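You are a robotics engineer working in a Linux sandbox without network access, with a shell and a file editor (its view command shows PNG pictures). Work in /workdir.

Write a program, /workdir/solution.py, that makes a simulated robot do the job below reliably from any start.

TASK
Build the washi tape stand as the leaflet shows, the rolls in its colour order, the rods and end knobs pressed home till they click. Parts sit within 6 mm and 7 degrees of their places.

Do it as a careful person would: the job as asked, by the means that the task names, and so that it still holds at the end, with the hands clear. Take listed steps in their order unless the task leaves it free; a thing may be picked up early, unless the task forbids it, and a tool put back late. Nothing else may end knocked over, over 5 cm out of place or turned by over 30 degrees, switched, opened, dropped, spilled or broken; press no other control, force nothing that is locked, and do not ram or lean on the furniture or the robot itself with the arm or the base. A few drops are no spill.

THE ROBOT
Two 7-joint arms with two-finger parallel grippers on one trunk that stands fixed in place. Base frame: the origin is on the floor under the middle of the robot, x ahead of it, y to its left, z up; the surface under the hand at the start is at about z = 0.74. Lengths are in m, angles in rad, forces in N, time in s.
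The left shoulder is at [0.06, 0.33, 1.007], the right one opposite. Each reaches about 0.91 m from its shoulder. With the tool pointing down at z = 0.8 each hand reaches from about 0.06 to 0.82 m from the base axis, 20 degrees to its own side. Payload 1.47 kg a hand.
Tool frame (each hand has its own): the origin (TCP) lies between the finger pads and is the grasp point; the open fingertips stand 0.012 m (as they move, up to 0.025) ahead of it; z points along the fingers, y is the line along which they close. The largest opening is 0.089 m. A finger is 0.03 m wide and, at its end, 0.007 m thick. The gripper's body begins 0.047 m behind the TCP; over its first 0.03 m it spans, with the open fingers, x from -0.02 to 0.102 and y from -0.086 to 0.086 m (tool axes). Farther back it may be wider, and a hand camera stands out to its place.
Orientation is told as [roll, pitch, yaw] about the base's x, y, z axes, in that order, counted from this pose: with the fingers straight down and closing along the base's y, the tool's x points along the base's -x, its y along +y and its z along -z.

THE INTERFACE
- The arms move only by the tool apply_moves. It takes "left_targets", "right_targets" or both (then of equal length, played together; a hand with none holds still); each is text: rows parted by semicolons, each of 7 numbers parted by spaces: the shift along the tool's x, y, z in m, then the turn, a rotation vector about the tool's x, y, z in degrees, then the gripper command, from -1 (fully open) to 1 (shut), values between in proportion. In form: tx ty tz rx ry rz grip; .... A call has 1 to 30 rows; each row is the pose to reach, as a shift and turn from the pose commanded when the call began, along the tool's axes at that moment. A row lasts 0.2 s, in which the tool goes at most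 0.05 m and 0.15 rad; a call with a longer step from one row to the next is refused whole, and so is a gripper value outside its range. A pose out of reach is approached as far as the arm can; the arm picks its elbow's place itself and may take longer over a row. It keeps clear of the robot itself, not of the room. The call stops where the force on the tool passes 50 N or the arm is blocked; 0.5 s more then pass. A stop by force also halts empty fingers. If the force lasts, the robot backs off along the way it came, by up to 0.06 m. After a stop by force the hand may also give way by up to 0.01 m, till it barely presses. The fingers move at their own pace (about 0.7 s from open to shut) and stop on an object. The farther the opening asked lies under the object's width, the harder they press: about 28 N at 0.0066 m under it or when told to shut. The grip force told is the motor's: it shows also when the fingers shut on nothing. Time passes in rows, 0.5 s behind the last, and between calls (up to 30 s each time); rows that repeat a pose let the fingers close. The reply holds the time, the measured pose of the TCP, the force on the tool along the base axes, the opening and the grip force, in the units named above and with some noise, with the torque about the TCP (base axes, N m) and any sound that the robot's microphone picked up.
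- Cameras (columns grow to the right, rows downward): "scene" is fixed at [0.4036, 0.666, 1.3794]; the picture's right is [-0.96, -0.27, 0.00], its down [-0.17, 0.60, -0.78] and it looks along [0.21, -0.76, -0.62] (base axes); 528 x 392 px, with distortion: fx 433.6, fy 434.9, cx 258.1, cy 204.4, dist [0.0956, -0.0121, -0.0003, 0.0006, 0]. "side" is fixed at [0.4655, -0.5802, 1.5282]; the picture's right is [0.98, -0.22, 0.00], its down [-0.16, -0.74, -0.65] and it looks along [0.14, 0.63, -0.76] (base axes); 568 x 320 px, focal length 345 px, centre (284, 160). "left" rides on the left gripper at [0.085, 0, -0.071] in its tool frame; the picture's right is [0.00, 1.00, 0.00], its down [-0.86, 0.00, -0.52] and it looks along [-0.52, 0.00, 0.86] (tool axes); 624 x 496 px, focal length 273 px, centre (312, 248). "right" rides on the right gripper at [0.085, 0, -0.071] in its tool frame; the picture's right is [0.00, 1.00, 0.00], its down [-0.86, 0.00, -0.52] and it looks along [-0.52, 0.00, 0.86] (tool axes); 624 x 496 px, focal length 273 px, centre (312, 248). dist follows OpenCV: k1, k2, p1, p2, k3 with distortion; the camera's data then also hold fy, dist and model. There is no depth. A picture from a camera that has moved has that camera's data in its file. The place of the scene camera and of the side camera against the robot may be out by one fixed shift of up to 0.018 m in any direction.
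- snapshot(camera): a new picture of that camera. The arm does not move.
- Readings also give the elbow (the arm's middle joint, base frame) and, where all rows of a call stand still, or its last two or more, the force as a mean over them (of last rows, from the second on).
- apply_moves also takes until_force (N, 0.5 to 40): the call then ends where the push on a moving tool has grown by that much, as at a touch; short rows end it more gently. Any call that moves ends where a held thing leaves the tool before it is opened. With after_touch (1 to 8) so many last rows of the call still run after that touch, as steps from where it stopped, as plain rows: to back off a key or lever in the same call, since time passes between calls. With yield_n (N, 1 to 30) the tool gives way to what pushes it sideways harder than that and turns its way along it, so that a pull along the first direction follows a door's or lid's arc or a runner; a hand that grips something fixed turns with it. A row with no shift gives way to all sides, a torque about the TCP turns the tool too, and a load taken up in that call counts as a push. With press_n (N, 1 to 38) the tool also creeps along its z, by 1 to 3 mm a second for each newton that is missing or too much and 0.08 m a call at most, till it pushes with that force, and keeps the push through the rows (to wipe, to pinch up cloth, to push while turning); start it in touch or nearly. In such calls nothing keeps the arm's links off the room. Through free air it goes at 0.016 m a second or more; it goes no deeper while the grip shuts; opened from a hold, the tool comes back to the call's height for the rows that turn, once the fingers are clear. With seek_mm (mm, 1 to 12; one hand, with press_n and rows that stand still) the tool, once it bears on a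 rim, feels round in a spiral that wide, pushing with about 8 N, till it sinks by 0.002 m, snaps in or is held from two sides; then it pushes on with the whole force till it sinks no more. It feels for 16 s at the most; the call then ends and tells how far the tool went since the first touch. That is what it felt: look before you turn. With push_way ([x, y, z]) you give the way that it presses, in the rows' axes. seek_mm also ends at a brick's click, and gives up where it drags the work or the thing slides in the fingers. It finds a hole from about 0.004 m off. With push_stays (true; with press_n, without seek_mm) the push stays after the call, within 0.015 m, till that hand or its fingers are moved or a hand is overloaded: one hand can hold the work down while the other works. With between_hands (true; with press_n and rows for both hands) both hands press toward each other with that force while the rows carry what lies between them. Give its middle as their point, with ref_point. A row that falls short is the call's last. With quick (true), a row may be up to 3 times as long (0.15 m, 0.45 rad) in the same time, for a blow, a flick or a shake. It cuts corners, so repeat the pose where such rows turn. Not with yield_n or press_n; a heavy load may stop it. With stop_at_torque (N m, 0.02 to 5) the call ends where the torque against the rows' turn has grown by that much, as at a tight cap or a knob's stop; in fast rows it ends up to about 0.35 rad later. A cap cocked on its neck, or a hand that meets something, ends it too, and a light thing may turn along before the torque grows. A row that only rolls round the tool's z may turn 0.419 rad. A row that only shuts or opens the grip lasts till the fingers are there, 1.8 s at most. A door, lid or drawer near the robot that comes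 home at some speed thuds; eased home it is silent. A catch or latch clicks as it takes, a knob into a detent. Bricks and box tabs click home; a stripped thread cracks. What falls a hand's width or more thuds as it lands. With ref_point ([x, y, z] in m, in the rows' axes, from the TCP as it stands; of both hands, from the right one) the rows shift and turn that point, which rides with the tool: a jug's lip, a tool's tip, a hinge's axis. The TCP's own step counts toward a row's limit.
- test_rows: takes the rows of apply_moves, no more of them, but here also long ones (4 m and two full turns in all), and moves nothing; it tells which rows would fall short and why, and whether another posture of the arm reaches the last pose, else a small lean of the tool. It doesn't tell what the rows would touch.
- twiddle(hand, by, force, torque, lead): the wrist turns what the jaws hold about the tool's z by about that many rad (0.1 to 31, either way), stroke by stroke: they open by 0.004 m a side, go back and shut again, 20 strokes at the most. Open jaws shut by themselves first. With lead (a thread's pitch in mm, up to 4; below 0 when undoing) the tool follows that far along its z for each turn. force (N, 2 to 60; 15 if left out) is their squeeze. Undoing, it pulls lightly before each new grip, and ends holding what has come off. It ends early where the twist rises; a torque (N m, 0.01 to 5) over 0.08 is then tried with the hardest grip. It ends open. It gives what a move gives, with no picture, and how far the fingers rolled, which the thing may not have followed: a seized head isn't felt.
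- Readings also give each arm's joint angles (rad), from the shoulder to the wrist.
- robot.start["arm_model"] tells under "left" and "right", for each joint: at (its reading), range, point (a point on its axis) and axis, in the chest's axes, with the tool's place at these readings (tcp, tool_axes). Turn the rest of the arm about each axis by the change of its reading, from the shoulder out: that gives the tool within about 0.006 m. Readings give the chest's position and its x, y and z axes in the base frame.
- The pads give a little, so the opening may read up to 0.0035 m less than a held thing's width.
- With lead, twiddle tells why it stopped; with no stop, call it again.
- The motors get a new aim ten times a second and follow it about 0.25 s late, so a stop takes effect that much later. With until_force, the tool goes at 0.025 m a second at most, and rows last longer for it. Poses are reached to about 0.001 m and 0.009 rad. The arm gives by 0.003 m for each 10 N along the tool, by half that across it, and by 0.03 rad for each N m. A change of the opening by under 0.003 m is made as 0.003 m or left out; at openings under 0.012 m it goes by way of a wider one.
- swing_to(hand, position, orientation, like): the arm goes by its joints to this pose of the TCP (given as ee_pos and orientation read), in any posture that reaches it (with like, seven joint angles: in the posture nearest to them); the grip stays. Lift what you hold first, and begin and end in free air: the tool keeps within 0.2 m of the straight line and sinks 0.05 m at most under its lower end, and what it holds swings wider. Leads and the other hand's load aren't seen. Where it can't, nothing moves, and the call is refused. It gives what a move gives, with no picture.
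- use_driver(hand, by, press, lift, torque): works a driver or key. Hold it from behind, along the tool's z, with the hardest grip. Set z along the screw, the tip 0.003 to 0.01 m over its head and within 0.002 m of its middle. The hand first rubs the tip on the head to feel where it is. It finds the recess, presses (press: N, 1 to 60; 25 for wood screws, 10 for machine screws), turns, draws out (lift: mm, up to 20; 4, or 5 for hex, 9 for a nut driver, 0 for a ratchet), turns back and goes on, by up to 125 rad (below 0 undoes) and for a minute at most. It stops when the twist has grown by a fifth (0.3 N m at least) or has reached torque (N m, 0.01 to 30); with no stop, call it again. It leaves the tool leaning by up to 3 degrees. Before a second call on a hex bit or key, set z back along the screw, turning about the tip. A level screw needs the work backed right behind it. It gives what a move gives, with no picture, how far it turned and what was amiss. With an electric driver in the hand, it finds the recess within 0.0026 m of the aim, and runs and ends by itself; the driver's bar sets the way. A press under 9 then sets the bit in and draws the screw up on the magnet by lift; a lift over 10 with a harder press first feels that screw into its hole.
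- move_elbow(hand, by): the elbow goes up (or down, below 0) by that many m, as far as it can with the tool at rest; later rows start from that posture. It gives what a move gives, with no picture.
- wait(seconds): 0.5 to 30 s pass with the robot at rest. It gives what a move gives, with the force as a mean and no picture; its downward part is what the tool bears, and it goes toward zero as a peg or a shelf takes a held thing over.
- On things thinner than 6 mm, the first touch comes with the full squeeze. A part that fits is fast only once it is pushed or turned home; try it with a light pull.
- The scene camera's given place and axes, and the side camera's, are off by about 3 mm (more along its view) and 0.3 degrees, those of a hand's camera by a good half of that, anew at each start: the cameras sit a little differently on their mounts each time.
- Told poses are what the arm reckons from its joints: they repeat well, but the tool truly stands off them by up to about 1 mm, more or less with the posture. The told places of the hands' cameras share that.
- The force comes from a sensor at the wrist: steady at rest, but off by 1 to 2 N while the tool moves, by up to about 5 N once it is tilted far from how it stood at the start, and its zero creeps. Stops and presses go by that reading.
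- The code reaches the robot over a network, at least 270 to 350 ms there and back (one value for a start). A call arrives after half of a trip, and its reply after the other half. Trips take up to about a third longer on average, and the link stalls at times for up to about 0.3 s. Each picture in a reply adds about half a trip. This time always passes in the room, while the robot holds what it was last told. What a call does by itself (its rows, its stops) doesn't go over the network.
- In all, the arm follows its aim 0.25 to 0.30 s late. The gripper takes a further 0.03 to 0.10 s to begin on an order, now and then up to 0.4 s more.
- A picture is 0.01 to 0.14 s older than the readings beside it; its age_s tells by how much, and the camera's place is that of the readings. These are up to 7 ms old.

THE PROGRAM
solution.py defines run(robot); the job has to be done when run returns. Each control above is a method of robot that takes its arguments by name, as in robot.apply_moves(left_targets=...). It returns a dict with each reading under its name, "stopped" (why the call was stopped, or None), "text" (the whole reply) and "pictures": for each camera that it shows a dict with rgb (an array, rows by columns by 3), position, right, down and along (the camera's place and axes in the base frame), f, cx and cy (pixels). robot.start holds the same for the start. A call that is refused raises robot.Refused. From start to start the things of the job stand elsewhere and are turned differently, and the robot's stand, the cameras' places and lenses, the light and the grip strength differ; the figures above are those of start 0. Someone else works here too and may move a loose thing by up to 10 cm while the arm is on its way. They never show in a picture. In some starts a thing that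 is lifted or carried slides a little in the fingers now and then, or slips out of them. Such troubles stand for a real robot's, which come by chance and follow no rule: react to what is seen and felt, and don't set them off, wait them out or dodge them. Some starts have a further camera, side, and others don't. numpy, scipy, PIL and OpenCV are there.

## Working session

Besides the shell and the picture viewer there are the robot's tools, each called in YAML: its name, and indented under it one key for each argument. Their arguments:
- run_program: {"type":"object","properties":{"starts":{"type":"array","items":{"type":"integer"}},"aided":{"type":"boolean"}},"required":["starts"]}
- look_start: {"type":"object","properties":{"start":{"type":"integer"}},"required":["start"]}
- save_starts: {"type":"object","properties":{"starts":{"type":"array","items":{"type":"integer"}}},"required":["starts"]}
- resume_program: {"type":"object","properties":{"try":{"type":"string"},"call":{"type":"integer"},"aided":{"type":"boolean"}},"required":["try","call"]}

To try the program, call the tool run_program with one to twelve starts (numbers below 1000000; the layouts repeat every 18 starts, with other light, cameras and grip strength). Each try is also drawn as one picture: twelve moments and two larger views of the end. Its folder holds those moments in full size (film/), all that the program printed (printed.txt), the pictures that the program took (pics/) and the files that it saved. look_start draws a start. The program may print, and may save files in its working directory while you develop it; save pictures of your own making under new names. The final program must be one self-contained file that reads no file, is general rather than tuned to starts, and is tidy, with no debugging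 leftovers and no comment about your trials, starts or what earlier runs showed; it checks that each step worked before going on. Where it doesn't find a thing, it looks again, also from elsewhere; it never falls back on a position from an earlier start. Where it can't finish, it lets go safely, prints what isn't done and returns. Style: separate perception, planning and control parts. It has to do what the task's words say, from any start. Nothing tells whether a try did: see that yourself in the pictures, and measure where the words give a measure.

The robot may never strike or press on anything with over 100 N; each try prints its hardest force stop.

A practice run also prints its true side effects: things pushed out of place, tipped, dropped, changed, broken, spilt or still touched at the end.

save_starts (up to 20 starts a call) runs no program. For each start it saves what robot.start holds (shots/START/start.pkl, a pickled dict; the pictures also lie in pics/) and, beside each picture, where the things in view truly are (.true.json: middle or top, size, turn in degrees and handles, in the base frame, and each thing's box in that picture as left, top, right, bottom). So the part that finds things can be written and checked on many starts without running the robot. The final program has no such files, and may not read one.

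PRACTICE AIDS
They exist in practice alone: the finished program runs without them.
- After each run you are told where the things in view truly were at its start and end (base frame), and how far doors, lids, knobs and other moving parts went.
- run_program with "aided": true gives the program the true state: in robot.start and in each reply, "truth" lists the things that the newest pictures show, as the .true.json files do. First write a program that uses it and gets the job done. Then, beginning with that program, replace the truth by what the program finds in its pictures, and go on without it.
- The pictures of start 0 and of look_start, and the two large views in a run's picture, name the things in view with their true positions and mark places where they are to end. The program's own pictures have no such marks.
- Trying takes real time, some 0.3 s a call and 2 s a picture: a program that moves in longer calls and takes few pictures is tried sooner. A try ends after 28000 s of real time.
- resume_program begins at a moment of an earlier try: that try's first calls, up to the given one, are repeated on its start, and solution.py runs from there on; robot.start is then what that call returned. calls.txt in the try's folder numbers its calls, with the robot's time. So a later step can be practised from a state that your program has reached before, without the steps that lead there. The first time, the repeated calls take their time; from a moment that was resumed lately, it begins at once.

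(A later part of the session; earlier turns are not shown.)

run_program:
  starts: [124,125,126,127,128,129,130,131,132,133,134,135]

```text
start 124: the program ran to its end; ended at 965 s after 479 calls; force stops 0; side effects: none; picture: runs/029_start124/film.png
truly, at the start (base frame, m): upright middle [0.308, -0.012, 0.757], turned 5.0 degrees; washi roll middle [0.376, -0.378, 0.747], turned -177.0 degrees; washi roll middle [0.38, 0.135, 0.756], turned 50.0 degrees; washi roll middle [0.39, -0.285, 0.756], turned -70.0 degrees; washi roll middle [0.528, -0.3, 0.756], turned 179.0 degrees; washi roll middle [0.258, 0.077, 0.756], turned -53.0 degrees; washi roll middle [0.229, 0.277, 0.754], turned -34.0 degrees; washi roll middle [0.253, -0.299, 0.756], turned 113.0 degrees; washi roll middle [0.23, -0.092, 0.754], turned -11.0 degrees; washi roll middle [0.39, -0.21, 0.756], turned -110.0 degrees; long rod middle [0.48, 0.25, 0.809], turned 90.0 degrees; end knob middle [0.307, 0.215, 0.757], turned 109.0 degrees; short rod middle [0.527, 0.232, 0.761], turned 119.0 degrees; end knob middle [0.295, 0.155, 0.757], turned 90.0 degrees; stand base middle [0.45, 0.0, 0.764], turned -90.0 degrees; project board middle [0.39, 0.0, 0.752], turned -90.0 degrees
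truly, at the end (base frame, m): upright middle [0.449, 0.05, 0.832], turned 91.0 degrees; washi roll middle [0.449, 0.034, 0.815], turned -180.0 degrees; washi roll middle [0.45, 0.019, 0.815], turned 2.0 degrees; washi roll middle [0.45, 0.004, 0.815], turned -176.0 degrees; washi roll middle [0.45, -0.011, 0.814], turned 4.0 degrees; washi roll middle [0.45, -0.026, 0.814], turned -180.0 degrees; washi roll middle [0.45, -0.042, 0.814], turned -9.0 degrees; washi roll middle [0.449, 0.032, 0.88], turned -178.0 degrees; washi roll middle [0.45, 0.017, 0.88], turned -1.0 degrees; washi roll middle [0.45, 0.002, 0.88], turned 180.0 degrees; long rod middle [0.45, -0.002, 0.815], turned 1.0 degrees; end knob middle [0.45, -0.014, 0.88], turned 7.0 degrees; short rod middle [0.45, 0.019, 0.881], turned -178.0 degrees; end knob middle [0.451, -0.058, 0.814], turned 1.0 degrees; dabber middle [0.495, -0.555, 0.774], turned 90.0 degrees; paint middle [0.57, -0.605, 0.765], turned -90.0 degrees
green: the green slipped out of the fingers
The stand is built.
calls 479 shots 60 time 964.9 cpu 166

start 125: the program ran to its end; ended at 1138 s after 555 calls; force stops 0; side effects: none; picture: runs/029_start125/film.png
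truly, at the start (base frame, m): upright middle [0.425, 0.153, 0.757], turned -177.0 degrees; washi roll middle [0.617, -0.193, 0.753], turned -139.0 degrees; washi roll middle [0.419, 0.354, 0.756], turned 17.0 degrees; washi roll middle [0.54, -0.135, 0.756], turned -70.0 degrees; washi roll middle [0.679, -0.066, 0.756], turned 142.0 degrees; washi roll middle [0.618, 0.026, 0.756], turned -61.0 degrees; washi roll middle [0.378, 0.444, 0.753], turned 148.0 degrees; washi roll middle [0.436, -0.187, 0.755], turned -179.0 degrees; washi roll middle [0.412, -0.002, 0.756], turned 151.0 degrees; washi roll middle [0.487, -0.021, 0.756], turned 81.0 degrees; long rod middle [0.63, 0.4, 0.809], turned 90.0 degrees; end knob middle [0.524, 0.397, 0.757], turned -43.0 degrees; short rod middle [0.687, 0.287, 0.761], turned 13.0 degrees; end knob middle [0.438, 0.286, 0.757], turned -174.0 degrees; project board middle [0.54, 0.15, 0.752], turned -90.0 degrees; stand base middle [0.6, 0.15, 0.764], turned -90.0 degrees
truly, at the end (base frame, m): upright middle [0.598, 0.2, 0.832], turned 91.0 degrees; washi roll middle [0.599, 0.184, 0.815], turned -180.0 degrees; washi roll middle [0.599, 0.169, 0.815], turned -180.0 degrees; washi roll middle [0.599, 0.154, 0.815], turned -12.0 degrees; washi roll middle [0.599, 0.139, 0.814], turned -173.0 degrees; washi roll middle [0.599, 0.124, 0.814], turned -177.0 degrees; washi roll middle [0.599, 0.108, 0.814], turned 2.0 degrees; washi roll middle [0.599, 0.182, 0.88], turned -179.0 degrees; washi roll middle [0.599, 0.167, 0.88], turned -173.0 degrees; washi roll middle [0.599, 0.152, 0.88], turned 0.0 degrees; long rod middle [0.599, 0.148, 0.815], turned -2.0 degrees; end knob middle [0.599, 0.135, 0.88], turned -179.0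 degrees; short rod middle [0.599, 0.169, 0.881], turned -177.0 degrees; end knob middle [0.599, 0.091, 0.814], turned 1.0 degrees
purple: the right arm has no clear way
purple: the right arm has no clear way
purple: the right arm has no clear way
The stand is built.
calls 549 shots 75 time 1138.2 cpu 181

start 126: the program ran to its end; ended at 940 s after 482 calls; force stops 0; side effects: none; picture: runs/029_start126/film.png
truly, at the start (base frame, m): upright middle [0.555, 0.051, 0.757], turned -90.0 degrees; washi roll middle [0.753, -0.242, 0.756], turned -41.0 degrees; washi roll middle [0.668, 0.193, 0.756], turned -13.0 degrees; washi roll middle [0.661, -0.32, 0.747], turned 7.0 degrees; washi roll middle [0.738, -0.114, 0.756], turned -99.0 degrees; washi roll middle [0.507, -0.197, 0.756], turned -27.0 degrees; washi roll middle [0.625, 0.295, 0.756], turned -3.0 degrees; washi roll middle [0.53, -0.278, 0.756], turned 133.0 degrees; washi roll middle [0.494, -0.124, 0.756], turned 165.0 degrees; washi roll middle [0.606, -0.161, 0.756], turned -132.0 degrees; long rod middle [0.73, 0.3, 0.809], turned 90.0 degrees; end knob middle [0.56, 0.289, 0.757], turned -22.0 degrees; short rod middle [0.751, 0.167, 0.761], turned 149.0 degrees; end knob middle [0.545, 0.205, 0.757], turned 90.0 degrees; project board middle [0.64, 0.05, 0.752], turned -90.0 degrees; stand base middle [0.7, 0.05, 0.764], turned -90.0 degrees
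truly, at the end (base frame, m): upright middle [0.696, 0.104, 0.832], turned 91.0 degrees; washi roll middle [0.696, 0.088, 0.815], turned 8.0 degrees; washi roll middle [0.696, 0.073, 0.815], turned 177.0 degrees; washi roll middle [0.697, 0.058, 0.815], turned 0.0 degrees; washi roll middle [0.697, 0.043, 0.814], turned -173.0 degrees; washi roll middle [0.696, 0.028, 0.814], turned -179.0 degrees; washi roll middle [0.697, 0.013, 0.814], turned 179.0 degrees; washi roll middle [0.696, 0.085, 0.88], turned -178.0 degrees; washi roll middle [0.697, 0.07, 0.88], turned -179.0 degrees; washi roll middle [0.697, 0.055, 0.88], turned 180.0 degrees; long rod middle [0.697, 0.051, 0.815], turned -4.0 degrees; end knob middle [0.697, 0.039, 0.88], turned -179.0 degrees; short rod middle [0.696, 0.073, 0.881], turned -7.0 degrees; end knob middle [0.697, -0.005, 0.814], turned 0.0 degrees
red: the fingers did not close on it
The stand is built.
calls 482 shots 60 time 939.7 cpu 146

start 127: the program ran to its end; ended at 973 s after 478 calls; force stops 0; side effects: none; picture: runs/029_start127/film.png
truly, at the start (base frame, m): upright middle [0.348, 0.102, 0.757], turned 96.0 degrees; washi roll middle [0.403, -0.245, 0.753], turned -68.0 degrees; washi roll middle [0.408, 0.232, 0.756], turned 129.0 degrees; washi roll middle [0.501, -0.277, 0.747], turned -101.0 degrees; washi roll middle [0.537, 0.091, 0.756], turned -178.0 degrees; washi roll middle [0.499, -0.024, 0.756], turned -105.0 degrees; washi roll middle [0.412, 0.344, 0.756], turned 175.0 degrees; washi roll middle [0.531, -0.106, 0.756], turned -76.0 degrees; washi roll middle [0.302, -0.04, 0.756], turned -36.0 degrees; washi roll middle [0.426, -0.099, 0.756], turned -137.0 degrees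; long rod middle [0.48, 0.35, 0.809], turned 90.0 degrees; end knob middle [0.287, 0.307, 0.757], turned 75.0 degrees; short rod middle [0.478, 0.24, 0.761], turned 163.0 degrees; end knob middle [0.301, 0.227, 0.757], turned -76.0 degrees; stand base middle [0.45, 0.1, 0.764], turned -90.0 degrees; project board middle [0.39, 0.1, 0.752], turned -90.0 degrees
truly, at the end (base frame, m): upright middle [0.45, 0.149, 0.832], turned 89.0 degrees; washi roll middle [0.45, 0.133, 0.815], turned 2.0 degrees; washi roll middle [0.45, 0.118, 0.815], turned 0.0 degrees; washi roll middle [0.451, 0.103, 0.815], turned 177.0 degrees; washi roll middle [0.45, 0.088, 0.814], turned -180.0 degrees; washi roll middle [0.45, 0.073, 0.814], turned -1.0 degrees; washi roll middle [0.451, 0.057, 0.814], turned 0.0 degrees; washi roll middle [0.45, 0.131, 0.88], turned 179.0 degrees; washi roll middle [0.45, 0.116, 0.88], turned 175.0 degrees; washi roll middle [0.451, 0.101, 0.88], turned 0.0 degrees; long rod middle [0.451, 0.097, 0.815], turned 1.0 degrees; end knob middle [0.451, 0.084, 0.88], turned 179.0 degrees; short rod middle [0.45, 0.118, 0.881], turned -178.0 degrees; end knob middle [0.451, 0.04, 0.814], turned -174.0 degrees; dabber middle [0.495, -0.455, 0.774], turned 90.0 degrees; paint middle [0.57, -0.505, 0.765], turned -90.0 degrees
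red: the red slipped out of the fingers
The stand is built.
calls 478 shots 60 time 973.2 cpu 173

start 128: the program ran to its end; ended at 1151 s after 588 calls; force stops 0; side effects: none; picture: runs/029_start128/film.png
truly, at the start (base frame, m): upright middle [0.377, 0.044, 0.757], turned 120.0 degrees; washi roll middle [0.597, -0.228, 0.756], turned -179.0 degrees; washi roll middle [0.48, 0.235, 0.756], turned 50.0 degrees; washi roll middle [0.49, -0.185, 0.756], turned -70.0 degrees; washi roll middle [0.65, -0.156, 0.754], turned 177.0 degrees; washi roll middle [0.482, -0.067, 0.756], turned 25.0 degrees; washi roll middle [0.466, 0.319, 0.756], turned 30.0 degrees; washi roll middle [0.581, -0.071, 0.756], turned -100.0 degrees; washi roll middle [0.398, -0.176, 0.756], turned -13.0 degrees; washi roll middle [0.329, -0.122, 0.754], turned 178.0 degrees; long rod middle [0.58, 0.35, 0.809], turned 90.0 degrees; end knob middle [0.395, 0.33, 0.757], turned 90.0 degrees; short rod middle [0.647, 0.413, 0.759], turned 9.0 degrees; end knob middle [0.372, 0.229, 0.757], turned -19.0 degrees; stand base middle [0.55, 0.1, 0.764], turned -90.0 degrees; project board middle [0.49, 0.1, 0.752], turned -90.0 degrees
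truly, at the end (base frame, m): upright middle [0.549, 0.15, 0.832], turned 91.0 degrees; washi roll middle [0.549, 0.134, 0.815], turned -179.0 degrees; washi roll middle [0.549, 0.119, 0.815], turned 2.0 degrees; washi roll middle [0.549, 0.104, 0.815], turned -45.0 degrees; washi roll middle [0.55, 0.089, 0.814], turned 0.0 degrees; washi roll middle [0.55, 0.074, 0.814], turned -179.0 degrees; washi roll middle [0.55, 0.059, 0.814], turned 132.0 degrees; washi roll middle [0.549, 0.132, 0.88], turned -4.0 degrees; washi roll middle [0.549, 0.117, 0.88], turned -178.0 degrees; washi roll middle [0.55, 0.102, 0.88], turned 6.0 degrees; end knob middle [0.551, 0.042, 0.814], turned 178.0 degrees; end knob middle [0.55, 0.086, 0.88], turned -178.0 degrees; dabber middle [0.595, -0.455, 0.774], turned 90.0 degrees
short rod: the short rod slipped out of the fingers
The stand is built.
calls 588 shots 89 time 1151.1 cpu 145

start 129: the program ran to its end; ended at 906 s after 490 calls; force stops 0; side effects: none; picture: runs/029_start129/film.png
truly, at the start (base frame, m): upright middle [0.4, 0.075, 0.757], turned -145.0 degrees; washi roll middle [0.567, -0.215, 0.756], turned -124.0 degrees; washi roll middle [0.461, 0.207, 0.756], turned 4.0 degrees; washi roll middle [0.493, -0.238, 0.754], turned -91.0 degrees; washi roll middle [0.623, -0.119, 0.756], turned 48.0 degrees; washi roll middle [0.622, -0.033, 0.756], turned 40.0 degrees; washi roll middle [0.335, 0.408, 0.755], turned -157.0 degrees; washi roll middle [0.363, -0.026, 0.756], turned -2.0 degrees; washi roll middle [0.352, -0.112, 0.756], turned 98.0 degrees; washi roll middle [0.35, -0.193, 0.756], turned -34.0 degrees; long rod middle [0.58, 0.35, 0.809], turned 90.0 degrees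; end knob middle [0.395, 0.33, 0.757], turned 90.0 degrees; short rod middle [0.632, 0.214, 0.761], turned -56.0 degrees; end knob middle [0.36, 0.25, 0.757], turned -57.0 degrees; project board middle [0.49, 0.1, 0.752], turned -90.0 degrees; stand base middle [0.55, 0.1, 0.764], turned -90.0 degrees
truly, at the end (base frame, m): upright middle [0.548, 0.151, 0.832], turned 91.0 degrees; washi roll middle [0.548, 0.135, 0.815], turned 179.0 degrees; washi roll middle [0.548, 0.12, 0.815], turned 99.0 degrees; washi roll middle [0.548, 0.105, 0.815], turned 4.0 degrees; washi roll middle [0.549, 0.09, 0.814], turned 0.0 degrees; washi roll middle [0.548, 0.075, 0.814], turned 179.0 degrees; washi roll middle [0.549, 0.06, 0.814], turned 1.0 degrees; washi roll middle [0.548, 0.133, 0.88], turned 1.0 degrees; washi roll middle [0.548, 0.118, 0.88], turned -11.0 degrees; washi roll middle [0.548, 0.103, 0.88], turned 2.0 degrees; long rod middle [0.548, 0.099, 0.815], turned 1.0 degrees; end knob middle [0.549, 0.043, 0.814], turned 177.0 degrees; short rod middle [0.548, 0.12, 0.881], turned -177.0 degrees; end knob middle [0.548, 0.087, 0.88], turned -172.0 degrees; dabber middle [0.595, -0.455, 0.774], turned 90.0 degrees
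The stand is built.
calls 488 shots 60 time 906.3 cpu 127

start 130: the program ran to its end; ended at 864 s after 449 calls; force stops 0; side effects: none; picture: runs/029_start130/film.png
truly, at the start (base frame, m): upright middle [0.548, 0.029, 0.757], turned 110.0 degrees; washi roll middle [0.669, -0.321, 0.747], turned 21.0 degrees; washi roll middle [0.63, 0.185, 0.756], turned 50.0 degrees; washi roll middle [0.751, -0.329, 0.747], turned 59.0 degrees; washi roll middle [0.781, -0.085, 0.756], turned 112.0 degrees; washi roll middle [0.747, -0.159, 0.756], turned -133.0 degrees; washi roll middle [0.611, 0.296, 0.756], turned -47.0 degrees; washi roll middle [0.661, -0.164, 0.756], turned -36.0 degrees; washi roll middle [0.565, -0.107, 0.756], turned 111.0 degrees; washi roll middle [0.569, -0.292, 0.753], turned -18.0 degrees; long rod middle [0.73, 0.3, 0.809], turned 90.0 degrees; end knob middle [0.545, 0.28, 0.757], turned 90.0 degrees; short rod middle [0.491, 0.219, 0.761], turned 71.0 degrees; end knob middle [0.528, 0.158, 0.757], turned -91.0 degrees; project board middle [0.64, 0.05, 0.752], turned -90.0 degrees; stand base middle [0.7, 0.05, 0.764], turned -90.0 degrees
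truly, at the end (base frame, m): upright middle [0.697, 0.101, 0.832], turned 90.0 degrees; washi roll middle [0.697, 0.085, 0.815], turned 1.0 degrees; washi roll middle [0.697, 0.07, 0.815], turned 2.0 degrees; washi roll middle [0.698, 0.055, 0.815], turned 0.0 degrees; washi roll middle [0.698, 0.04, 0.814], turned 2.0 degrees; washi roll middle [0.698, 0.025, 0.814], turned -179.0 degrees; washi roll middle [0.698, 0.01, 0.814], turned -179.0 degrees; washi roll middle [0.697, 0.083, 0.88], turned -179.0 degrees; washi roll middle [0.697, 0.068, 0.88], turned -11.0 degrees; washi roll middle [0.697, 0.053, 0.88], turned 1.0 degrees; long rod middle [0.698, 0.048, 0.815], turned -1.0 degrees; end knob middle [0.698, -0.008, 0.814], turned 1.0 degrees; short rod middle [0.697, 0.07, 0.881], turned -177.0 degrees; end knob middle [0.698, 0.036, 0.88], turned -179.0 degrees
purple: the right arm has no clear way
The stand is built.
calls 443 shots 55 time 863.9 cpu 138

start 131: the program ran to its end; ended at 943 s after 477 calls; force stops 0; side effects: none; picture: runs/029_start131/film.png
truly, at the start (base frame, m): upright middle [0.498, 0.014, 0.757], turned 100.0 degrees; washi roll middle [0.662, -0.294, 0.753], turned 178.0 degrees; washi roll middle [0.565, 0.182, 0.756], turned -93.0 degrees; washi roll middle [0.543, -0.352, 0.747], turned -31.0 degrees; washi roll middle [0.633, 0.175, 0.756], turned 1.0 degrees; washi roll middle [0.463, -0.288, 0.754], turned 73.0 degrees; washi roll middle [0.511, 0.291, 0.756], turned -89.0 degrees; washi roll middle [0.668, -0.156, 0.756], turned 44.0 degrees; washi roll middle [0.583, -0.152, 0.756], turned -139.0 degrees; washi roll middle [0.409, -0.074, 0.756], turned -108.0 degrees; long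 rod middle [0.63, 0.3, 0.809], turned 90.0 degrees; end knob middle [0.45, 0.237, 0.757], turned -55.0 degrees; short rod middle [0.378, 0.086, 0.758], turned -147.0 degrees; end knob middle [0.46, 0.171, 0.757], turned 65.0 degrees; project board middle [0.54, 0.05, 0.752], turned -90.0 degrees; stand base middle [0.6, 0.05, 0.764], turned -90.0 degrees
truly, at the end (base frame, m): upright middle [0.597, 0.099, 0.832], turned 90.0 degrees; washi roll middle [0.597, 0.083, 0.815], turned -180.0 degrees; washi roll middle [0.597, 0.068, 0.815], turned 180.0 degrees; washi roll middle [0.597, 0.053, 0.815], turned 1.0 degrees; washi roll middle [0.597, 0.038, 0.814], turned 1.0 degrees; washi roll middle [0.597, 0.023, 0.814], turned -176.0 degrees; washi roll middle [0.597, 0.007, 0.814], turned -180.0 degrees; washi roll middle [0.597, 0.081, 0.88], turned 179.0 degrees; washi roll middle [0.597, 0.065, 0.88], turned -1.0 degrees; washi roll middle [0.597, 0.05, 0.88], turned 179.0 degrees; long rod middle [0.597, 0.046, 0.815], turned 0.0 degrees; end knob middle [0.597, -0.01, 0.814], turned -176.0 degrees; short rod middle [0.597, 0.068, 0.881], turned -176.0 degrees; end knob middle [0.597, 0.034, 0.88], turned 179.0 degrees
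short rod: it has turned too far in the fingers
The stand is built.
calls 477 shots 62 time 943.0 cpu 140

start 132: the program ran to its end; ended at 920 s after 469 calls; force stops 0; side effects: none; picture: runs/029_start132/film.png
truly, at the start (base frame, m): upright middle [0.455, -0.049, 0.757], turned -90.0 degrees; washi roll middle [0.549, -0.423, 0.747], turned -47.0 degrees; washi roll middle [0.383, -0.064, 0.755], turned 46.0 degrees; washi roll middle [0.657, -0.376, 0.756], turned 82.0 degrees; washi roll middle [0.472, -0.391, 0.753], turned -81.0 degrees; washi roll middle [0.66, -0.176, 0.756], turned 139.0 degrees; washi roll middle [0.512, 0.164, 0.756], turned 10.0 degrees; washi roll middle [0.55, -0.245, 0.756], turned -50.0 degrees; washi roll middle [0.378, -0.184, 0.753], turned 61.0 degrees; washi roll middle [0.385, -0.26, 0.755], turned 50.0 degrees; long rod middle [0.63, 0.2, 0.809], turned 90.0 degrees; end knob middle [0.445, 0.18, 0.757], turned 90.0 degrees; short rod middle [0.681, 0.082, 0.761], turned -82.0 degrees; end knob middle [0.421, 0.094, 0.757], turned 7.0 degrees; project board middle [0.54, -0.05, 0.752], turned -90.0 degrees; stand base middle [0.6, -0.05, 0.764], turned -90.0 degrees
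truly, at the end (base frame, m): upright middle [0.594, -0.002, 0.832], turned 90.0 degrees; washi roll middle [0.594, -0.018, 0.815], turned 1.0 degrees; washi roll middle [0.594, -0.033, 0.815], turned -179.0 degrees; washi roll middle [0.594, -0.048, 0.815], turned -2.0 degrees; washi roll middle [0.594, -0.063, 0.814], turned 2.0 degrees; washi roll middle [0.594, -0.078, 0.814], turned 1.0 degrees; washi roll middle [0.595, -0.093, 0.814], turned 2.0 degrees; washi roll middle [0.594, -0.019, 0.88], turned -178.0 degrees; washi roll middle [0.594, -0.034, 0.88], turned -178.0 degrees; washi roll middle [0.594, -0.049, 0.88], turned 0.0 degrees; long rod middle [0.594, -0.054, 0.815], turned 1.0 degrees; end knob middle [0.594, -0.066, 0.88], turned 1.0 degrees; short rod middle [0.594, -0.033, 0.881], turned -167.0 degrees; end knob middle [0.595, -0.11, 0.814], turned 4.0 degrees
red: the fingers did not close on it
The stand is built.
calls 469 shots 58 time 919.7 cpu 134

start 133: the program ran to its end; ended at 795 s after 436 calls; force stops 0; side effects: none; picture: runs/029_start133/film.png
truly, at the start (base frame, m): upright middle [0.405, 0.001, 0.757], turned -90.0 degrees; washi roll middle [0.53, -0.367, 0.747], turned 66.0 degrees; washi roll middle [0.479, 0.116, 0.756], turned 1.0 degrees; washi roll middle [0.533, -0.269, 0.756], turned 50.0 degrees; washi roll middle [0.58, -0.135, 0.756], turned 90.0 degrees; washi roll middle [0.399, -0.124, 0.756], turned -3.0 degrees; washi roll middle [0.504, 0.189, 0.756], turned 165.0 degrees; washi roll middle [0.644, -0.256, 0.755], turned -46.0 degrees; washi roll middle [0.421, -0.343, 0.753], turned 116.0 degrees; washi roll middle [0.327, -0.11, 0.753], turned -161.0 degrees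; long rod middle [0.58, 0.25, 0.809], turned 90.0 degrees; end knob middle [0.418, 0.225, 0.757], turned -133.0 degrees; short rod middle [0.342, 0.168, 0.761], turned -47.0 degrees; end knob middle [0.404, 0.134, 0.757], turned -105.0 degrees; project board middle [0.49, 0.0, 0.752], turned -90.0 degrees; stand base middle [0.55, 0.0, 0.764], turned -90.0 degrees
truly, at the end (base frame, m): upright middle [0.548, 0.051, 0.832], turned 91.0 degrees; washi roll middle [0.548, 0.035, 0.815], turned -58.0 degrees; washi roll middle [0.548, 0.02, 0.815], turned 2.0 degrees; washi roll middle [0.548, 0.005, 0.815], turned 179.0 degrees; washi roll middle [0.549, -0.01, 0.814], turned 129.0 degrees; washi roll middle [0.549, -0.025, 0.814], turned -178.0 degrees; washi roll middle [0.549, -0.041, 0.814], turned -103.0 degrees; washi roll middle [0.548, 0.032, 0.88], turned 176.0 degrees; washi roll middle [0.548, 0.017, 0.88], turned -178.0 degrees; washi roll middle [0.548, 0.002, 0.88], turned 3.0 degrees; long rod middle [0.548, -0.002, 0.815], turned 1.0 degrees; end knob middle [0.548, -0.014, 0.88], turned -178.0 degrees; short rod middle [0.548, 0.02, 0.881], turned -175.0 degrees; end knob middle [0.549, -0.058, 0.814], turned -179.0 degrees; dabber middle [0.595, -0.555, 0.774], turned 90.0 degrees
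The stand is built.
calls 436 shots 54 time 794.7 cpu 111

start 134: the program ran to its end; ended at 954 s after 497 calls; force stops 0; side effects: none; picture: runs/029_start134/film.png
truly, at the start (base frame, m): upright middle [0.306, -0.09, 0.757], turned -85.0 degrees; washi roll middle [0.493, -0.369, 0.756], turned -69.0 degrees; washi roll middle [0.227, -0.039, 0.753], turned -32.0 degrees; washi roll middle [0.423, -0.368, 0.756], turned 98.0 degrees; washi roll middle [0.335, 0.057, 0.756], turned 115.0 degrees; washi roll middle [0.39, -0.185, 0.756], turned -150.0 degrees; washi roll middle [0.42, 0.162, 0.756], turned 93.0 degrees; washi roll middle [0.48, -0.26, 0.756], turned 130.0 degrees; washi roll middle [0.23, -0.289, 0.754], turned 22.0 degrees; washi roll middle [0.39, -0.26, 0.756], turned -110.0 degrees; long rod middle [0.48, 0.2, 0.809], turned 90.0 degrees; end knob middle [0.295, 0.18, 0.757], turned 90.0 degrees; short rod middle [0.531, -0.107, 0.761], turned 75.0 degrees; end knob middle [0.27, 0.112, 0.757], turned -70.0 degrees; leaflet middle [0.678, -0.044, 0.873], turned -90.0 degrees; stand base middle [0.45, -0.05, 0.764], turned -90.0 degrees
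truly, at the end (base frame, m): upright middle [0.448, 0.001, 0.832], turned 92.0 degrees; washi roll middle [0.449, -0.015, 0.815], turned 5.0 degrees; washi roll middle [0.449, -0.03, 0.815], turned -3.0 degrees; washi roll middle [0.449, -0.045, 0.815], turned -172.0 degrees; washi roll middle [0.449, -0.06, 0.814], turned 0.0 degrees; washi roll middle [0.45, -0.075, 0.814], turned 1.0 degrees; washi roll middle [0.45, -0.09, 0.814], turned 1.0 degrees; washi roll middle [0.449, -0.017, 0.88], turned 3.0 degrees; washi roll middle [0.449, -0.032, 0.88], turned -175.0 degrees; washi roll middle [0.449, -0.047, 0.88], turned 180.0 degrees; long rod middle [0.449, -0.051, 0.815], turned 1.0 degrees; end knob middle [0.45, -0.063, 0.88], turned -179.0 degrees; short rod middle [0.449, -0.03, 0.881], turned 0.0 degrees; end knob middle [0.45, -0.107, 0.814], turned -179.0 degrees; dabber middle [0.495, -0.605, 0.774], turned 90.0 degrees; paint middle [0.57, -0.655, 0.765], turned -90.0 degrees
The stand is built.
calls 497 shots 62 time 953.4 cpu 169

start 135: the program ran to its end; ended at 911 s after 467 calls; force stops 0; side effects: none; picture: runs/029_start135/film.png
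truly, at the start (base frame, m): upright middle [0.293, 0.06, 0.757], turned -170.0 degrees; washi roll middle [0.394, -0.282, 0.747], turned -92.0 degrees; washi roll middle [0.414, 0.256, 0.756], turned -105.0 degrees; washi roll middle [0.423, -0.21, 0.756], turned 106.0 degrees; washi roll middle [0.376, -0.114, 0.756], turned -110.0 degrees; washi roll middle [0.261, 0.16, 0.756], turned 22.0 degrees; washi roll middle [0.42, 0.327, 0.756], turned 62.0 degrees; washi roll middle [0.266, -0.188, 0.756], turned 15.0 degrees; washi roll middle [0.3, -0.063, 0.756], turned -16.0 degrees; washi roll middle [0.342, -0.213, 0.756], turned -104.0 degrees; long rod middle [0.48, 0.35, 0.809], turned 90.0 degrees; end knob middle [0.317, 0.355, 0.757], turned 65.0 degrees; short rod middle [0.305, 0.282, 0.761], turned -10.0 degrees; end knob middle [0.297, 0.23, 0.757], turned 74.0 degrees; stand base middle [0.45, 0.1, 0.764], turned -90.0 degrees; leaflet middle [0.678, 0.152, 0.873], turned -88.0 degrees
truly, at the end (base frame, m): upright middle [0.449, 0.149, 0.832], turned 91.0 degrees; washi roll middle [0.449, 0.133, 0.815], turned 75.0 degrees; washi roll middle [0.45, 0.118, 0.815], turned -179.0 degrees; washi roll middle [0.45, 0.103, 0.815], turned -176.0 degrees; washi roll middle [0.45, 0.088, 0.814], turned 179.0 degrees; washi roll middle [0.45, 0.073, 0.814], turned 3.0 degrees; washi roll middle [0.45, 0.058, 0.814], turned 2.0 degrees; washi roll middle [0.45, 0.13, 0.88], turned 1.0 degrees; washi roll middle [0.45, 0.115, 0.88], turned 2.0 degrees; washi roll middle [0.45, 0.1, 0.88], turned 179.0 degrees; long rod middle [0.45, 0.097, 0.815], turned 1.0 degrees; end knob middle [0.45, 0.084, 0.88], turned 179.0 degrees; short rod middle [0.45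, 0.118, 0.881], turned -178.0 degrees; end knob middle [0.45, 0.04, 0.814], turned 179.0 degrees; dabber middle [0.495, -0.455, 0.774], turned 90.0 degrees; paint middle [0.57, -0.505, 0.765], turned -90.0 degrees
The stand is built.
calls 467 shots 57 time 910.7 cpu 145
```

```bash
cd /workdir && ls && wc -l src/*.py && cat build.py && python3 unused.py
```

```text
build.py
data
dev.py
devtail.py
dims.py
drop.py
dv.py
e1.py
e10.py
e2.py
e3.py
e4.py
e5.py
e6.py
e7.py
e8.py
e9.py
ed.py
ex2.py
ex_head.py
exp.py
exp_rod.py
lib.py
mk_scenes.py
mk_scenes2.py
mont.py
o1.txt
o2.txt
ov.py
pics
rect.py
runs
shots
solution.py
src
src_024
src_025
src_026
src_028
src_028b
src_029
start0
t1.py
t10.py
t11.py
t12.py
t13.py
t14.py
t15.py
t16.py
t17.py
t18.py
t19.py
t2.py
t20.py
t21.py
t22.py
t23.py
t24.py
t25.py
t26.py
t27.py
t28.py
t29.py
t3.py
t30.py
t31.py
t32.py
t33.py
t34.py
t35.py
t36.py
t37.py
t38.py
t39.py
t4.py
t40.py
t41.py
t42.py
t43.py
t44.py
t45.py
t46.py
t47.py
t48.py
t49.py
t5.py
t6.py
t7.py
t8.py
t8_028.txt
t8_q6.txt
t9.py
t_kin.py
top.py
truthlib.py
unused.py
v
x1.py
   209 src/a_geom.py
   110 src/b_parts.py
    58 src/c_hand.py
    59 src/d_kin.py
   130 src/e_fit.py
   345 src/f_find.py
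   248 src/g_scene.py
   543 src/h_plan.py
   356 src/i_control.py
   239 src/j_job.py
  2297 total
"""build.py [final] | [steps=N] [resume=RUN:CALL]"""
import glob,sys,pickle,base64,zlib
src=''.join(open(f).read() for f in sorted(glob.glob('/workdir/src/*.py')))
args=dict(a.split('=') for a in sys.argv[1:] if '=' in a)
if 'final' not in sys.argv:
    res=''
    if 'resume' in args:
        run,call=args['resume'].split(':'); L=pickle.load(open(glob.glob(f'/workdir/runs/{run}/log.pkl')[0],'rb'))
        st=dict(L['states'][int(call)],start=L['states']['start'],call=int(call)); res=base64.b64encode(zlib.compress(pickle.dumps(st))).decode()
    src+=open('/workdir/devtail.py').read()+f'RESUME={res!r}\nCAP={args.get("cap",2000)}\nSTEPS={args.get("steps",99)}\n'
    if 'extra' in args: src+=open(args['extra']).read()
compile(src,'solution.py','exec'); open('/workdir/solution.py','w').write(src)
def turn_between
def run
var score 753
var score 757
local candidates_on score
local candidates_on score
longest [129, 130, 131, 133, 134, 136, 136, 136] over120 53 lines 2297
```

```bash
cd /workdir && cat src/a_geom.py src/b_parts.py src/c_hand.py src/d_kin.py
```

```text
"""Builds the washi tape stand: the upright, two rods, nine rolls in colour order and two end knobs.

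The file has four parts: models (geometry, the parts, the robot), perception, planning and control.
The job itself, which strings them together, comes last.
"""
import warnings
from contextlib import suppress
from copy import copy
from dataclasses import dataclass, replace
from functools import lru_cache
from itertools import product
from operator import itemgetter

import cv2
import numpy as np
from scipy.sparse.csgraph import dijkstra
from scipy.spatial import ConvexHull
from scipy.spatial.transform import Rotation

# ======================================================================================
# Models: geometry
# ======================================================================================

MM = 0.001
DEG = np.pi / 180
EX, EY, EZ = np.eye(3)
TOOL_DOWN = np.diag([-1.0, 1.0, -1.0])
HANDS = ("left", "right")


def other(hand):
    return HANDS[1 - HANDS.index(hand)]


def norm(v):
    return np.linalg.norm(v, axis=-1)


def unit(v):
    v = np.asarray(v, float)
    return v / np.maximum(norm(v), 1e-12)[..., None]


def rot(vector):
    return Rotation.from_rotvec(vector).as_matrix()


def rotvec(matrix):
    return Rotation.from_matrix(matrix).as_rotvec()


def pose(position=(0, 0, 0), axes=np.eye(3)):
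    T = np.eye(4)
    T[:3, :3], T[:3, 3] = axes, position
    return T


def inverse(T):
    return pose(-T[:3, :3].T @ T[:3, 3], T[:3, :3].T)


def apply(T, points):
    return np.asarray(points, float) @ T[:3, :3].T + T[:3, 3]


def shifted(T, shift):
    return pose(T[:3, 3] + shift, T[:3, :3])


def spin(angle):
    """The pose that is only a turn about z."""
    return pose(axes=rot(angle * EZ))


def axes_from(z, x):
    """Right-handed axes with the given z and an x as near as possible to the given one."""
    z = unit(z)
    x = unit(np.asarray(x, float) - z * (z @ x))
    return np.column_stack([x, np.cross(z, x), z])


def heading(angle):
    return np.array([np.cos(angle), np.sin(angle), 0.0])


def angle_between(a, b):
    return np.arctan2(norm(np.cross(a, b)), np.dot(a, b))


def turn_between(a, b):
    """The smallest rotation that takes direction a to direction b."""
    return rot(unit(np.cross(a, b)) * angle_between(a, b))


def blend(A, B, share):
    return pose(A[:3, 3] + share * (B[:3, 3] - A[:3, 3]),
                A[:3, :3] @ rot(share * rotvec(A[:3, :3].T @ B[:3, :3])))


def gap(A, B):
    """Distance and angle between two poses."""
    return norm(A[:3, 3] - B[:3, 3]), norm(rotvec(A[:3, :3].T @ B[:3, :3]))


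def circle(radius, z=0.0, count=40):
    angles = np.arange(count) * 2 * np.pi / count
    return np.column_stack([radius * np.cos(angles), radius * np.sin(angles), np.full(count, z)])


def grid(xs, ys, zs):
    return np.stack(np.meshgrid(xs, ys, zs, indexing="ij"), -1).reshape(-1, 3).astype(float)


def rectangle(xs, ys, z):
    return grid(xs, ys, [z])[[0, 1, 3, 2]]


def loop(points):
    """The segments (n x 2 x 3) of a closed line."""
    return np.stack([points, np.roll(points, -1, 0)], 1)


def struts(lower, upper):
    return np.stack([lower, upper], 1)


class Solid:
    """A convex body. A smooth one shows its outline wherever the line of sight grazes it."""

    def __init__(self, corners, smooth=False):
        hull = ConvexHull(corners)
        self.corners, self.smooth = hull.points[hull.vertices], smooth
        planes = np.unique(hull.equations.round(7), axis=0)
        self.normals, self.offsets = planes[:, :3], planes[:, 3]
        self.centre = (self.corners.max(0) + self.corners.min(0)) / 2
        self.radius = norm(self.corners - self.centre).max()

    def distance(self, points):
        """How far the points lie outside; a little too small off corners, negative inside."""
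        return (points @ self.normals.T + self.offsets).max(-1)

    def hides(self, eye, points, grow):
        slope = (points - eye) @ self.normals.T
        crossing = (grow - self.normals @ eye - self.offsets) / np.where(slope == 0, 1e-12, slope)
        return np.where(slope < 0, crossing, 0).max(1) < np.where(slope >= 0, crossing, 1).min(1)


class Ring(Solid):
    """A cylinder about z with a bore that can be seen through."""

    def __init__(self, radius, bore, faces):
        super().__init__(np.vstack([circle(radius, z) for z in faces]) * MM, smooth=True)
        self.bore, self.faces = bore * MM, np.array(faces)[:, None] * MM

    def hides(self, eye, points, grow):
        rays = points - eye
        shares = np.clip((self.faces - eye[2]) / np.where(rays[:, 2] == 0, 1e-12, rays[:, 2]), 0, 1)
        through = (norm(eye[:2] + shares[..., None] * rays[:, :2]) < self.bore - grow).all(0)
        return super().hides(eye, points, grow) & ~through


def block(xs, ys, zs):
    return Solid(grid(xs, ys, zs) * MM)


def turned(*profile, count=40):
    """A body of revolution about z from (radius, z) pairs in mm."""
    return Solid(np.vstack([circle(r, z, count) for r, z in profile]) * MM, smooth=True)


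class Shape:
    """Solids, the creases and colour borders on them, and points that show their colour (all mm).

    The marks are points on brass or in a dark hole, which tell the two ends or faces of a part apart.
    """

    def __init__(self, solids, lines=(), skin=(), marks=(), margin=0.0):
        self.solids, self.margin = solids, margin * MM
        self.skin, self.marks = (np.reshape(points, (-1, 3)) * MM for points in (skin, marks))
        pieces = [np.zeros((0, 2, 3))]
        for a, b in (segment for line in lines for segment in line):
            stops = np.linspace(a, b, int(norm(b - a) / 20) + 2) * MM
            pieces.append(struts(stops[:-1], stops[1:]))
        self.lines = np.vstack(pieces)
        self.corners = np.vstack([solid.corners for solid in solids])
        self.centre = (self.corners.max(0) + self.corners.min(0)) / 2
        self.radius = norm(self.corners - self.centre).max()


@dataclass(eq=False)
class Thing:
    name: str
    shape: Shape
    pose: np.ndarray

    @property
    def centre(self):
        return apply(self.pose, self.shape.centre)

    def at(self, T):
        return Thing(self.name, self.shape, T)


def joined(things):
    """One shape made of several things."""
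    return Shape([Solid(apply(thing.pose, solid.corners), solid.smooth) for thing in things for solid in thing.shape.solids],
                 [apply(thing.pose, thing.shape.lines) / MM for thing in things])


# ======================================================================================
# Models: the kit (sizes in mm)
# ======================================================================================

TABLE_Z = 0.74
BOARD_Z = TABLE_Z + 9 * MM
BOARD_HALF = np.array([0.15, 0.33])
LONG_ORDER = ("red", "orange", "yellow", "green", "blue", "purple")
SHORT_ORDER = ("pink", "teal", "black")
ROD_LENGTH = {"long rod": 92.5, "short rod": 47.5}
HOLE_HEIGHT = {"long rod": 60.0, "short rod": 125.0}
ROD_RADIUS, TENON, PIN = 12.0, 12.0, 8.0
ROLL_RADIUS, BORE, ROLL_WIDTH = 22.0, 12.6, 15.0
KNOB_RADIUS, KNOB_HEIGHT, UPRIGHT_WIDTH = 16.8, 16.0, 50.0
SLOT_PLACE, SLOT_DEPTH, BASE_HEIGHT = 48.0, 24.0, 31.0
HOLDER_HEIGHT, POCKETS = 15.5, (-30.0, 30.0)
KNOBS = ("first knob", "second knob")
ROLLS_ON = {"long rod": LONG_ORDER, "short rod": SHORT_ORDER}


def rolls_before(name):
    """The rolls that go on to the same rod ahead of this one."""
    return next((order[:order.index(name)] for order in ROLLS_ON.values() if name in order), ())


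def turned_round(thing):
    """A part in the same place the other way round: end for end, or face for face."""
    if thing.shape is UPRIGHT:
        return thing.at(thing.pose @ spin(np.pi))
    length = KNOB_HEIGHT if thing.shape is KNOB else ROD_LENGTH.get(thing.name, 0)
    return thing.at(thing.pose @ pose(length * MM * EZ, rot(np.pi * EX)))


def on_edge(radius, middle):
    """The pose over a spot of a disc that stands on its rim; `middle` is where along its z it is half way."""
    return pose((-middle * MM, 0, radius * MM), axes_from(EX, -EZ))


def box_lines(xs, ys, zs):
    lower, upper = rectangle(xs, ys, zs[0]), rectangle(xs, ys, zs[1])
    return [loop(lower), loop(upper), struts(lower, upper)]


def roll_shape(bore, rims):
    """Origin in the middle, z along the axis. The rims are further circles that show, as (radius, side)."""
    circles = [circle(radius, side * ROLL_WIDTH / 2) for radius, side in ((ROLL_RADIUS, -1), (ROLL_RADIUS, 1), *rims)]
    faces = (-ROLL_WIDTH / 2, ROLL_WIDTH / 2)
    return Shape([Ring(ROLL_RADIUS, bore, faces)], map(loop, circles), [circle(18, z, 24) for z in faces])


def rod_shape(length):
    """Origin at the shoulder, z from the tenon to the brass pin."""
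    end = length + PIN
    solids = [turned((ROD_RADIUS, 0), (ROD_RADIUS, length - 2.5), (ROD_RADIUS - 2.5, length)),
              turned((5.8, -TENON), (6.8, 1 - TENON), (6.8, 2)),
              turned((4.9, length - 2), (4.9, end - 1), (3.9, end))]
    lines = [circle(ROD_RADIUS, 0), circle(ROD_RADIUS, length - 2.5), circle(4.9, length)]
    return Shape(solids, map(loop, lines), [circle(ROD_RADIUS, z, 10) for z in np.linspace(5, length - 7, 6)],
                 [circle(r, length + z, 10) for r, z in ((4.9, 2.5), (4.9, 5), (2, PIN))])


def knob_shape():
    """Origin in the middle of the face with the hole, z toward the dome."""
    profile = [(KNOB_RADIUS - 1, 0), (KNOB_RADIUS, 1), (KNOB_RADIUS, 13.5), (14.9, 15.75), (11, KNOB_HEIGHT)]
    skin = [circle(r, z, 12) for r, z in ((4, KNOB_HEIGHT), (11, KNOB_HEIGHT), (KNOB_RADIUS, 6), (13, 0), (9, 0))]
    return Shape([turned(*profile)], [loop(circle(5.4))], skin, circle(3, count=8))


def upright_shape():
    """Origin in the middle of the tapered foot, z up its length; the holes open toward -y."""
    arc = np.linspace(0, np.pi / 2, 7)
    side = np.vstack([(23.2, 0), (25, 3), np.column_stack([13 + 12 * np.cos(arc), 142.8 + 12 * np.sin(arc)])])
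    x, z = np.vstack([side, side[::-1] * (-1, 1)]).T
    faces = [np.column_stack([x, y * np.where(z > 0, 8, 6.2), z]) for y in (-1, 1)]
    inner, middle, outer = ([circle(r)[:, [0, 2, 1]] + (0, -8, level) for level in HOLE_HEIGHT.values()] for r in (7.1, 8.1, 9.2))
    return Shape([Solid(np.vstack(faces) * MM, smooth=True)], map(loop, faces + inner + outer),
                 grid((-17, 17), (-8, 8), np.linspace(12, 138, 10)), middle)


def base_shape():
    """Origin in the middle of the underside; the slot lies toward +y."""
    sizes = (-50, 50), (-80, 80), (0, BASE_HEIGHT)
    slot = rectangle((-25.3, 25.3), (SLOT_PLACE - 8.25, SLOT_PLACE + 8.25), BASE_HEIGHT)
    return Shape([block(*sizes)], box_lines(*sizes) + [loop(slot)],
                 grid(np.linspace(-40, 40, 5), (-70, -45, -20, 5, 28, 69), [BASE_HEIGHT]))


def holder_shape():
    """The block on the board in which a rod may stand."""
    sizes = (-20, 20), (-55, 55), (0, HOLDER_HEIGHT)
    return Shape([block(*sizes)], box_lines(*sizes), grid((-14, 14), np.linspace(-45, 45, 7), [HOLDER_HEIGHT]))


def leaflet_shape():
    """The leaning sheet and its prop; origin under the middle of its lower edge."""
    sheet = np.array([(0, -210, 4), (0, 210, 4), (146, 210, 262.5), (146, -210, 262.5)], float)
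    skin = np.linspace(np.linspace(sheet[0], sheet[1], 12), np.linspace(sheet[3], sheet[2], 12), 8)[1:-1, 1:-1]
    return Shape([Solid(np.vstack([sheet, grid((2, 193), (-210, 210), [0])]) * MM)], [loop(sheet)], skin, margin=2)


KNOB, UPRIGHT, BASE = knob_shape(), upright_shape(), base_shape()
ROLL = roll_shape(BORE, product((14.1, BORE), (-1, 1)))
# A held roll's face is in shade. Its tilt shows by the far rim of the bore, which looks wider against the light.
HELD_ROLL = roll_shape(12.9, [(12.9, -1)])
RODS = {name: rod_shape(length) for name, length in ROD_LENGTH.items()}
BOARD = Shape([block((-150, 150), (-330, 330), (-9, 0))], [loop(rectangle((-150, 150), (-330, 330), 0))])
TABLE = Shape([block((-600, 1500), (-1200, 1200), (-50, 0))])
CLUTTER = Shape([block((-250, 600), (side * 465, side * 1000), (-9, 110)) for side in (-1, 1)])


# ======================================================================================
# Models: the robot (sizes in mm)
# ======================================================================================

WIDEST = 0.0888


def fingertip_z(opening):
    """How far ahead of the TCP the fingers end: they swing forward as they close."""
    return (np.sqrt(55 ** 2 - (opening / MM / 2 - 8.94) ** 2) - 30.04) * MM


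def finger_outline():
    """The straight edges of the open fingers that stand free against the room in the hand's own camera."""
    inner, lines = WIDEST / MM / 2, []
    for s in (-1, 1):
        lines += [[(-14.4, s * inner, -20), (-14.4, s * inner, 6)],
                  [(-9, s * inner, 10.95), (10, s * inner, 10.95)],
                  [(15, s * (inner + 2.8), 10.75), (15, s * (inner + 6.2), 10.75)],
                  [(15, s * (inner + 7.5), 9), (15, s * (inner + 7.5), -3)],
                  [(15, s * (inner + 8.4), -9), (15, s * (inner + 8.4), -25)]]
    return Shape([block((-20, 26), (-52, 52), (-100, -60))], [np.array(lines)])


def slab(xs, *outline):
    """The convex body with the given (y, z) outline, between two values of x."""
    return Solid(np.array([(x, y, z) for x in xs for y, z in outline], float) * MM)


def palm_solids():
    camera = [(x, y, z) for x, z in ((72, -74), (99, -59), (113, -81), (86, -96)) for y in (-14, 14)]
    stalk = [(x, y, z) for x, z in ((30, -112), (74, -78), (86, -94), (36, -128)) for y in (-12, 12)]
    body = np.vstack([grid((-20, 26), (-52, 52), [-47]), grid((-37, 37), (-52, 52), (-110, -150))])
    return [Solid(body * MM), block((-57, -30), (-18, 18), (-114, -78)), Solid(np.array(stalk) * MM),
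            Solid(np.array(camera) * MM), turned((50, -150), (55, -160), (45, -185), (42, -292), count=10)]


PALM = palm_solids()


def hand_shape(opening, whole=True):
    """The gripper in the tool frame; without `whole`, only what its own camera can see of it."""
    return hand_at(int(round(max(opening, 0) / MM)), whole)


@lru_cache(maxsize=None)
def hand_at(opening, whole):
    inner, tip, solids = opening / 2, fingertip_z(opening * MM) / MM, []
    for s in (-1, 1):
        pad = [(0, 0), (7.5, 0), (9, -20), (10, -38), (0, -38)]
        shank = [(2, -36), (18, -34), (34, -56), (30, -68), (8, -52)]
        knuckle = [(20, -56), (47, -66), (44, -86)]
        for xs, outline in (((-15, 15), pad), ((-15, 15), shank), ((-8, 8), knuckle)):
            corners = [(s * (inner + y), tip + z) for y, z in outline]
            solids.append(slab(xs, *corners, *[(s * 40, -110), (s * 56, -110)] * (outline is knuckle)))
    return Shape(solids + (PALM if whole else PALM[:1]))


class Arm:
    """Forward and inverse kinematics of one arm, for many postures at once."""

    def __init__(self, start, hand):
        model = start["arm_model"][hand]
        chest = pose(start["chest position"], np.array(start["chest axes"]).T)
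        self.rest = np.array(model["at"])
        self.low, self.high = np.array(model["range"]).T
        self.points = apply(chest, model["point"])
        self.axes = unit(np.array(model["axis"]) @ chest[:3, :3].T)
        axes = np.array(model["tool_axes"])
        self.tool = chest @ pose(model["tcp"], axes_from(axes[2], axes[0]))
        self.cross = np.array([np.cross(np.eye(3), a) for a in self.axes])

    def forward(self, q):
        """Tool poses, joint points and joint axes for the postures q (n x 7)."""
        q = np.atleast_2d(q)
        R, t = np.tile(np.eye(3), (len(q), 1, 1)), np.zeros((len(q), 3))
        points, axes = np.empty((2, len(q), 7, 3))
        for j, K in enumerate(self.cross):
            points[:, j], axes[:, j] = R @ self.points[j] + t, R @ self.axes[j]
            angle = (q[:, j] - self.rest[j])[:, None, None]
            R = R @ (np.eye(3) + np.sin(angle) * K + (1 - np.cos(angle)) * (K @ K))
            t = points[:, j] - R @ self.points[j]
        T = np.tile(np.eye(4), (len(q), 1, 1))
        T[:, :3, :3], T[:, :3, 3] = R @ self.tool[:3, :3], R @ self.tool[:3, 3] + t
        return T, points, axes

    @staticmethod
    def jacobian(T, points, axes):
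        linear = np.cross(axes, T[:, None, :3, 3] - points)
        return np.concatenate([linear, 0.25 * axes], 2).transpose(0, 2, 1)

    def solve(self, targets, seeds, rounds=40, margin=0.08):
        """Postures near the seeds that reach the targets, and which of them do."""
        q = np.array(np.atleast_2d(seeds), float)
        targets = np.broadcast_to(targets, (len(q), 4, 4))
        for step in range(rounds + 1):
            T, points, axes = self.forward(q)
            turn = Rotation.from_matrix(targets[:, :3, :3] @ T[:, :3, :3].transpose(0, 2, 1)).as_rotvec()
            error = np.concatenate([targets[:, :3, 3] - T[:, :3, 3], 0.25 * turn], 1)
            size = np.linalg.norm(error, axis=1)
            if step == rounds or size.max() < 2e-5:
                return q, size < 3e-4
            J = self.jacobian(T, points, axes)
            damping = (1e-5 + 0.03 * size ** 2)[:, None, None] * np.eye(6)
            dq = (J.transpose(0, 2, 1) @ np.linalg.solve(J @ J.transpose(0, 2, 1) + damping, error[..., None]))[..., 0]
            q += dq / np.maximum(1, np.abs(dq).max(1, keepdims=True) / 0.5)
            q[:, ::2] = (q[:, ::2] + np.pi) % (2 * np.pi) - np.pi
            q = np.clip(q, self.low + margin, self.high - margin)

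    def agility(self, q):
        """The smallest singular value of the Jacobian: near zero, the arm cannot move freely."""
        return np.linalg.svd(self.jacobian(*self.forward(q)), compute_uv=False)[:, -1]

    def room(self, q):
        """How far the tightest joint is from its end."""
        return np.minimum(q - self.low, self.high - q).min(-1)
```

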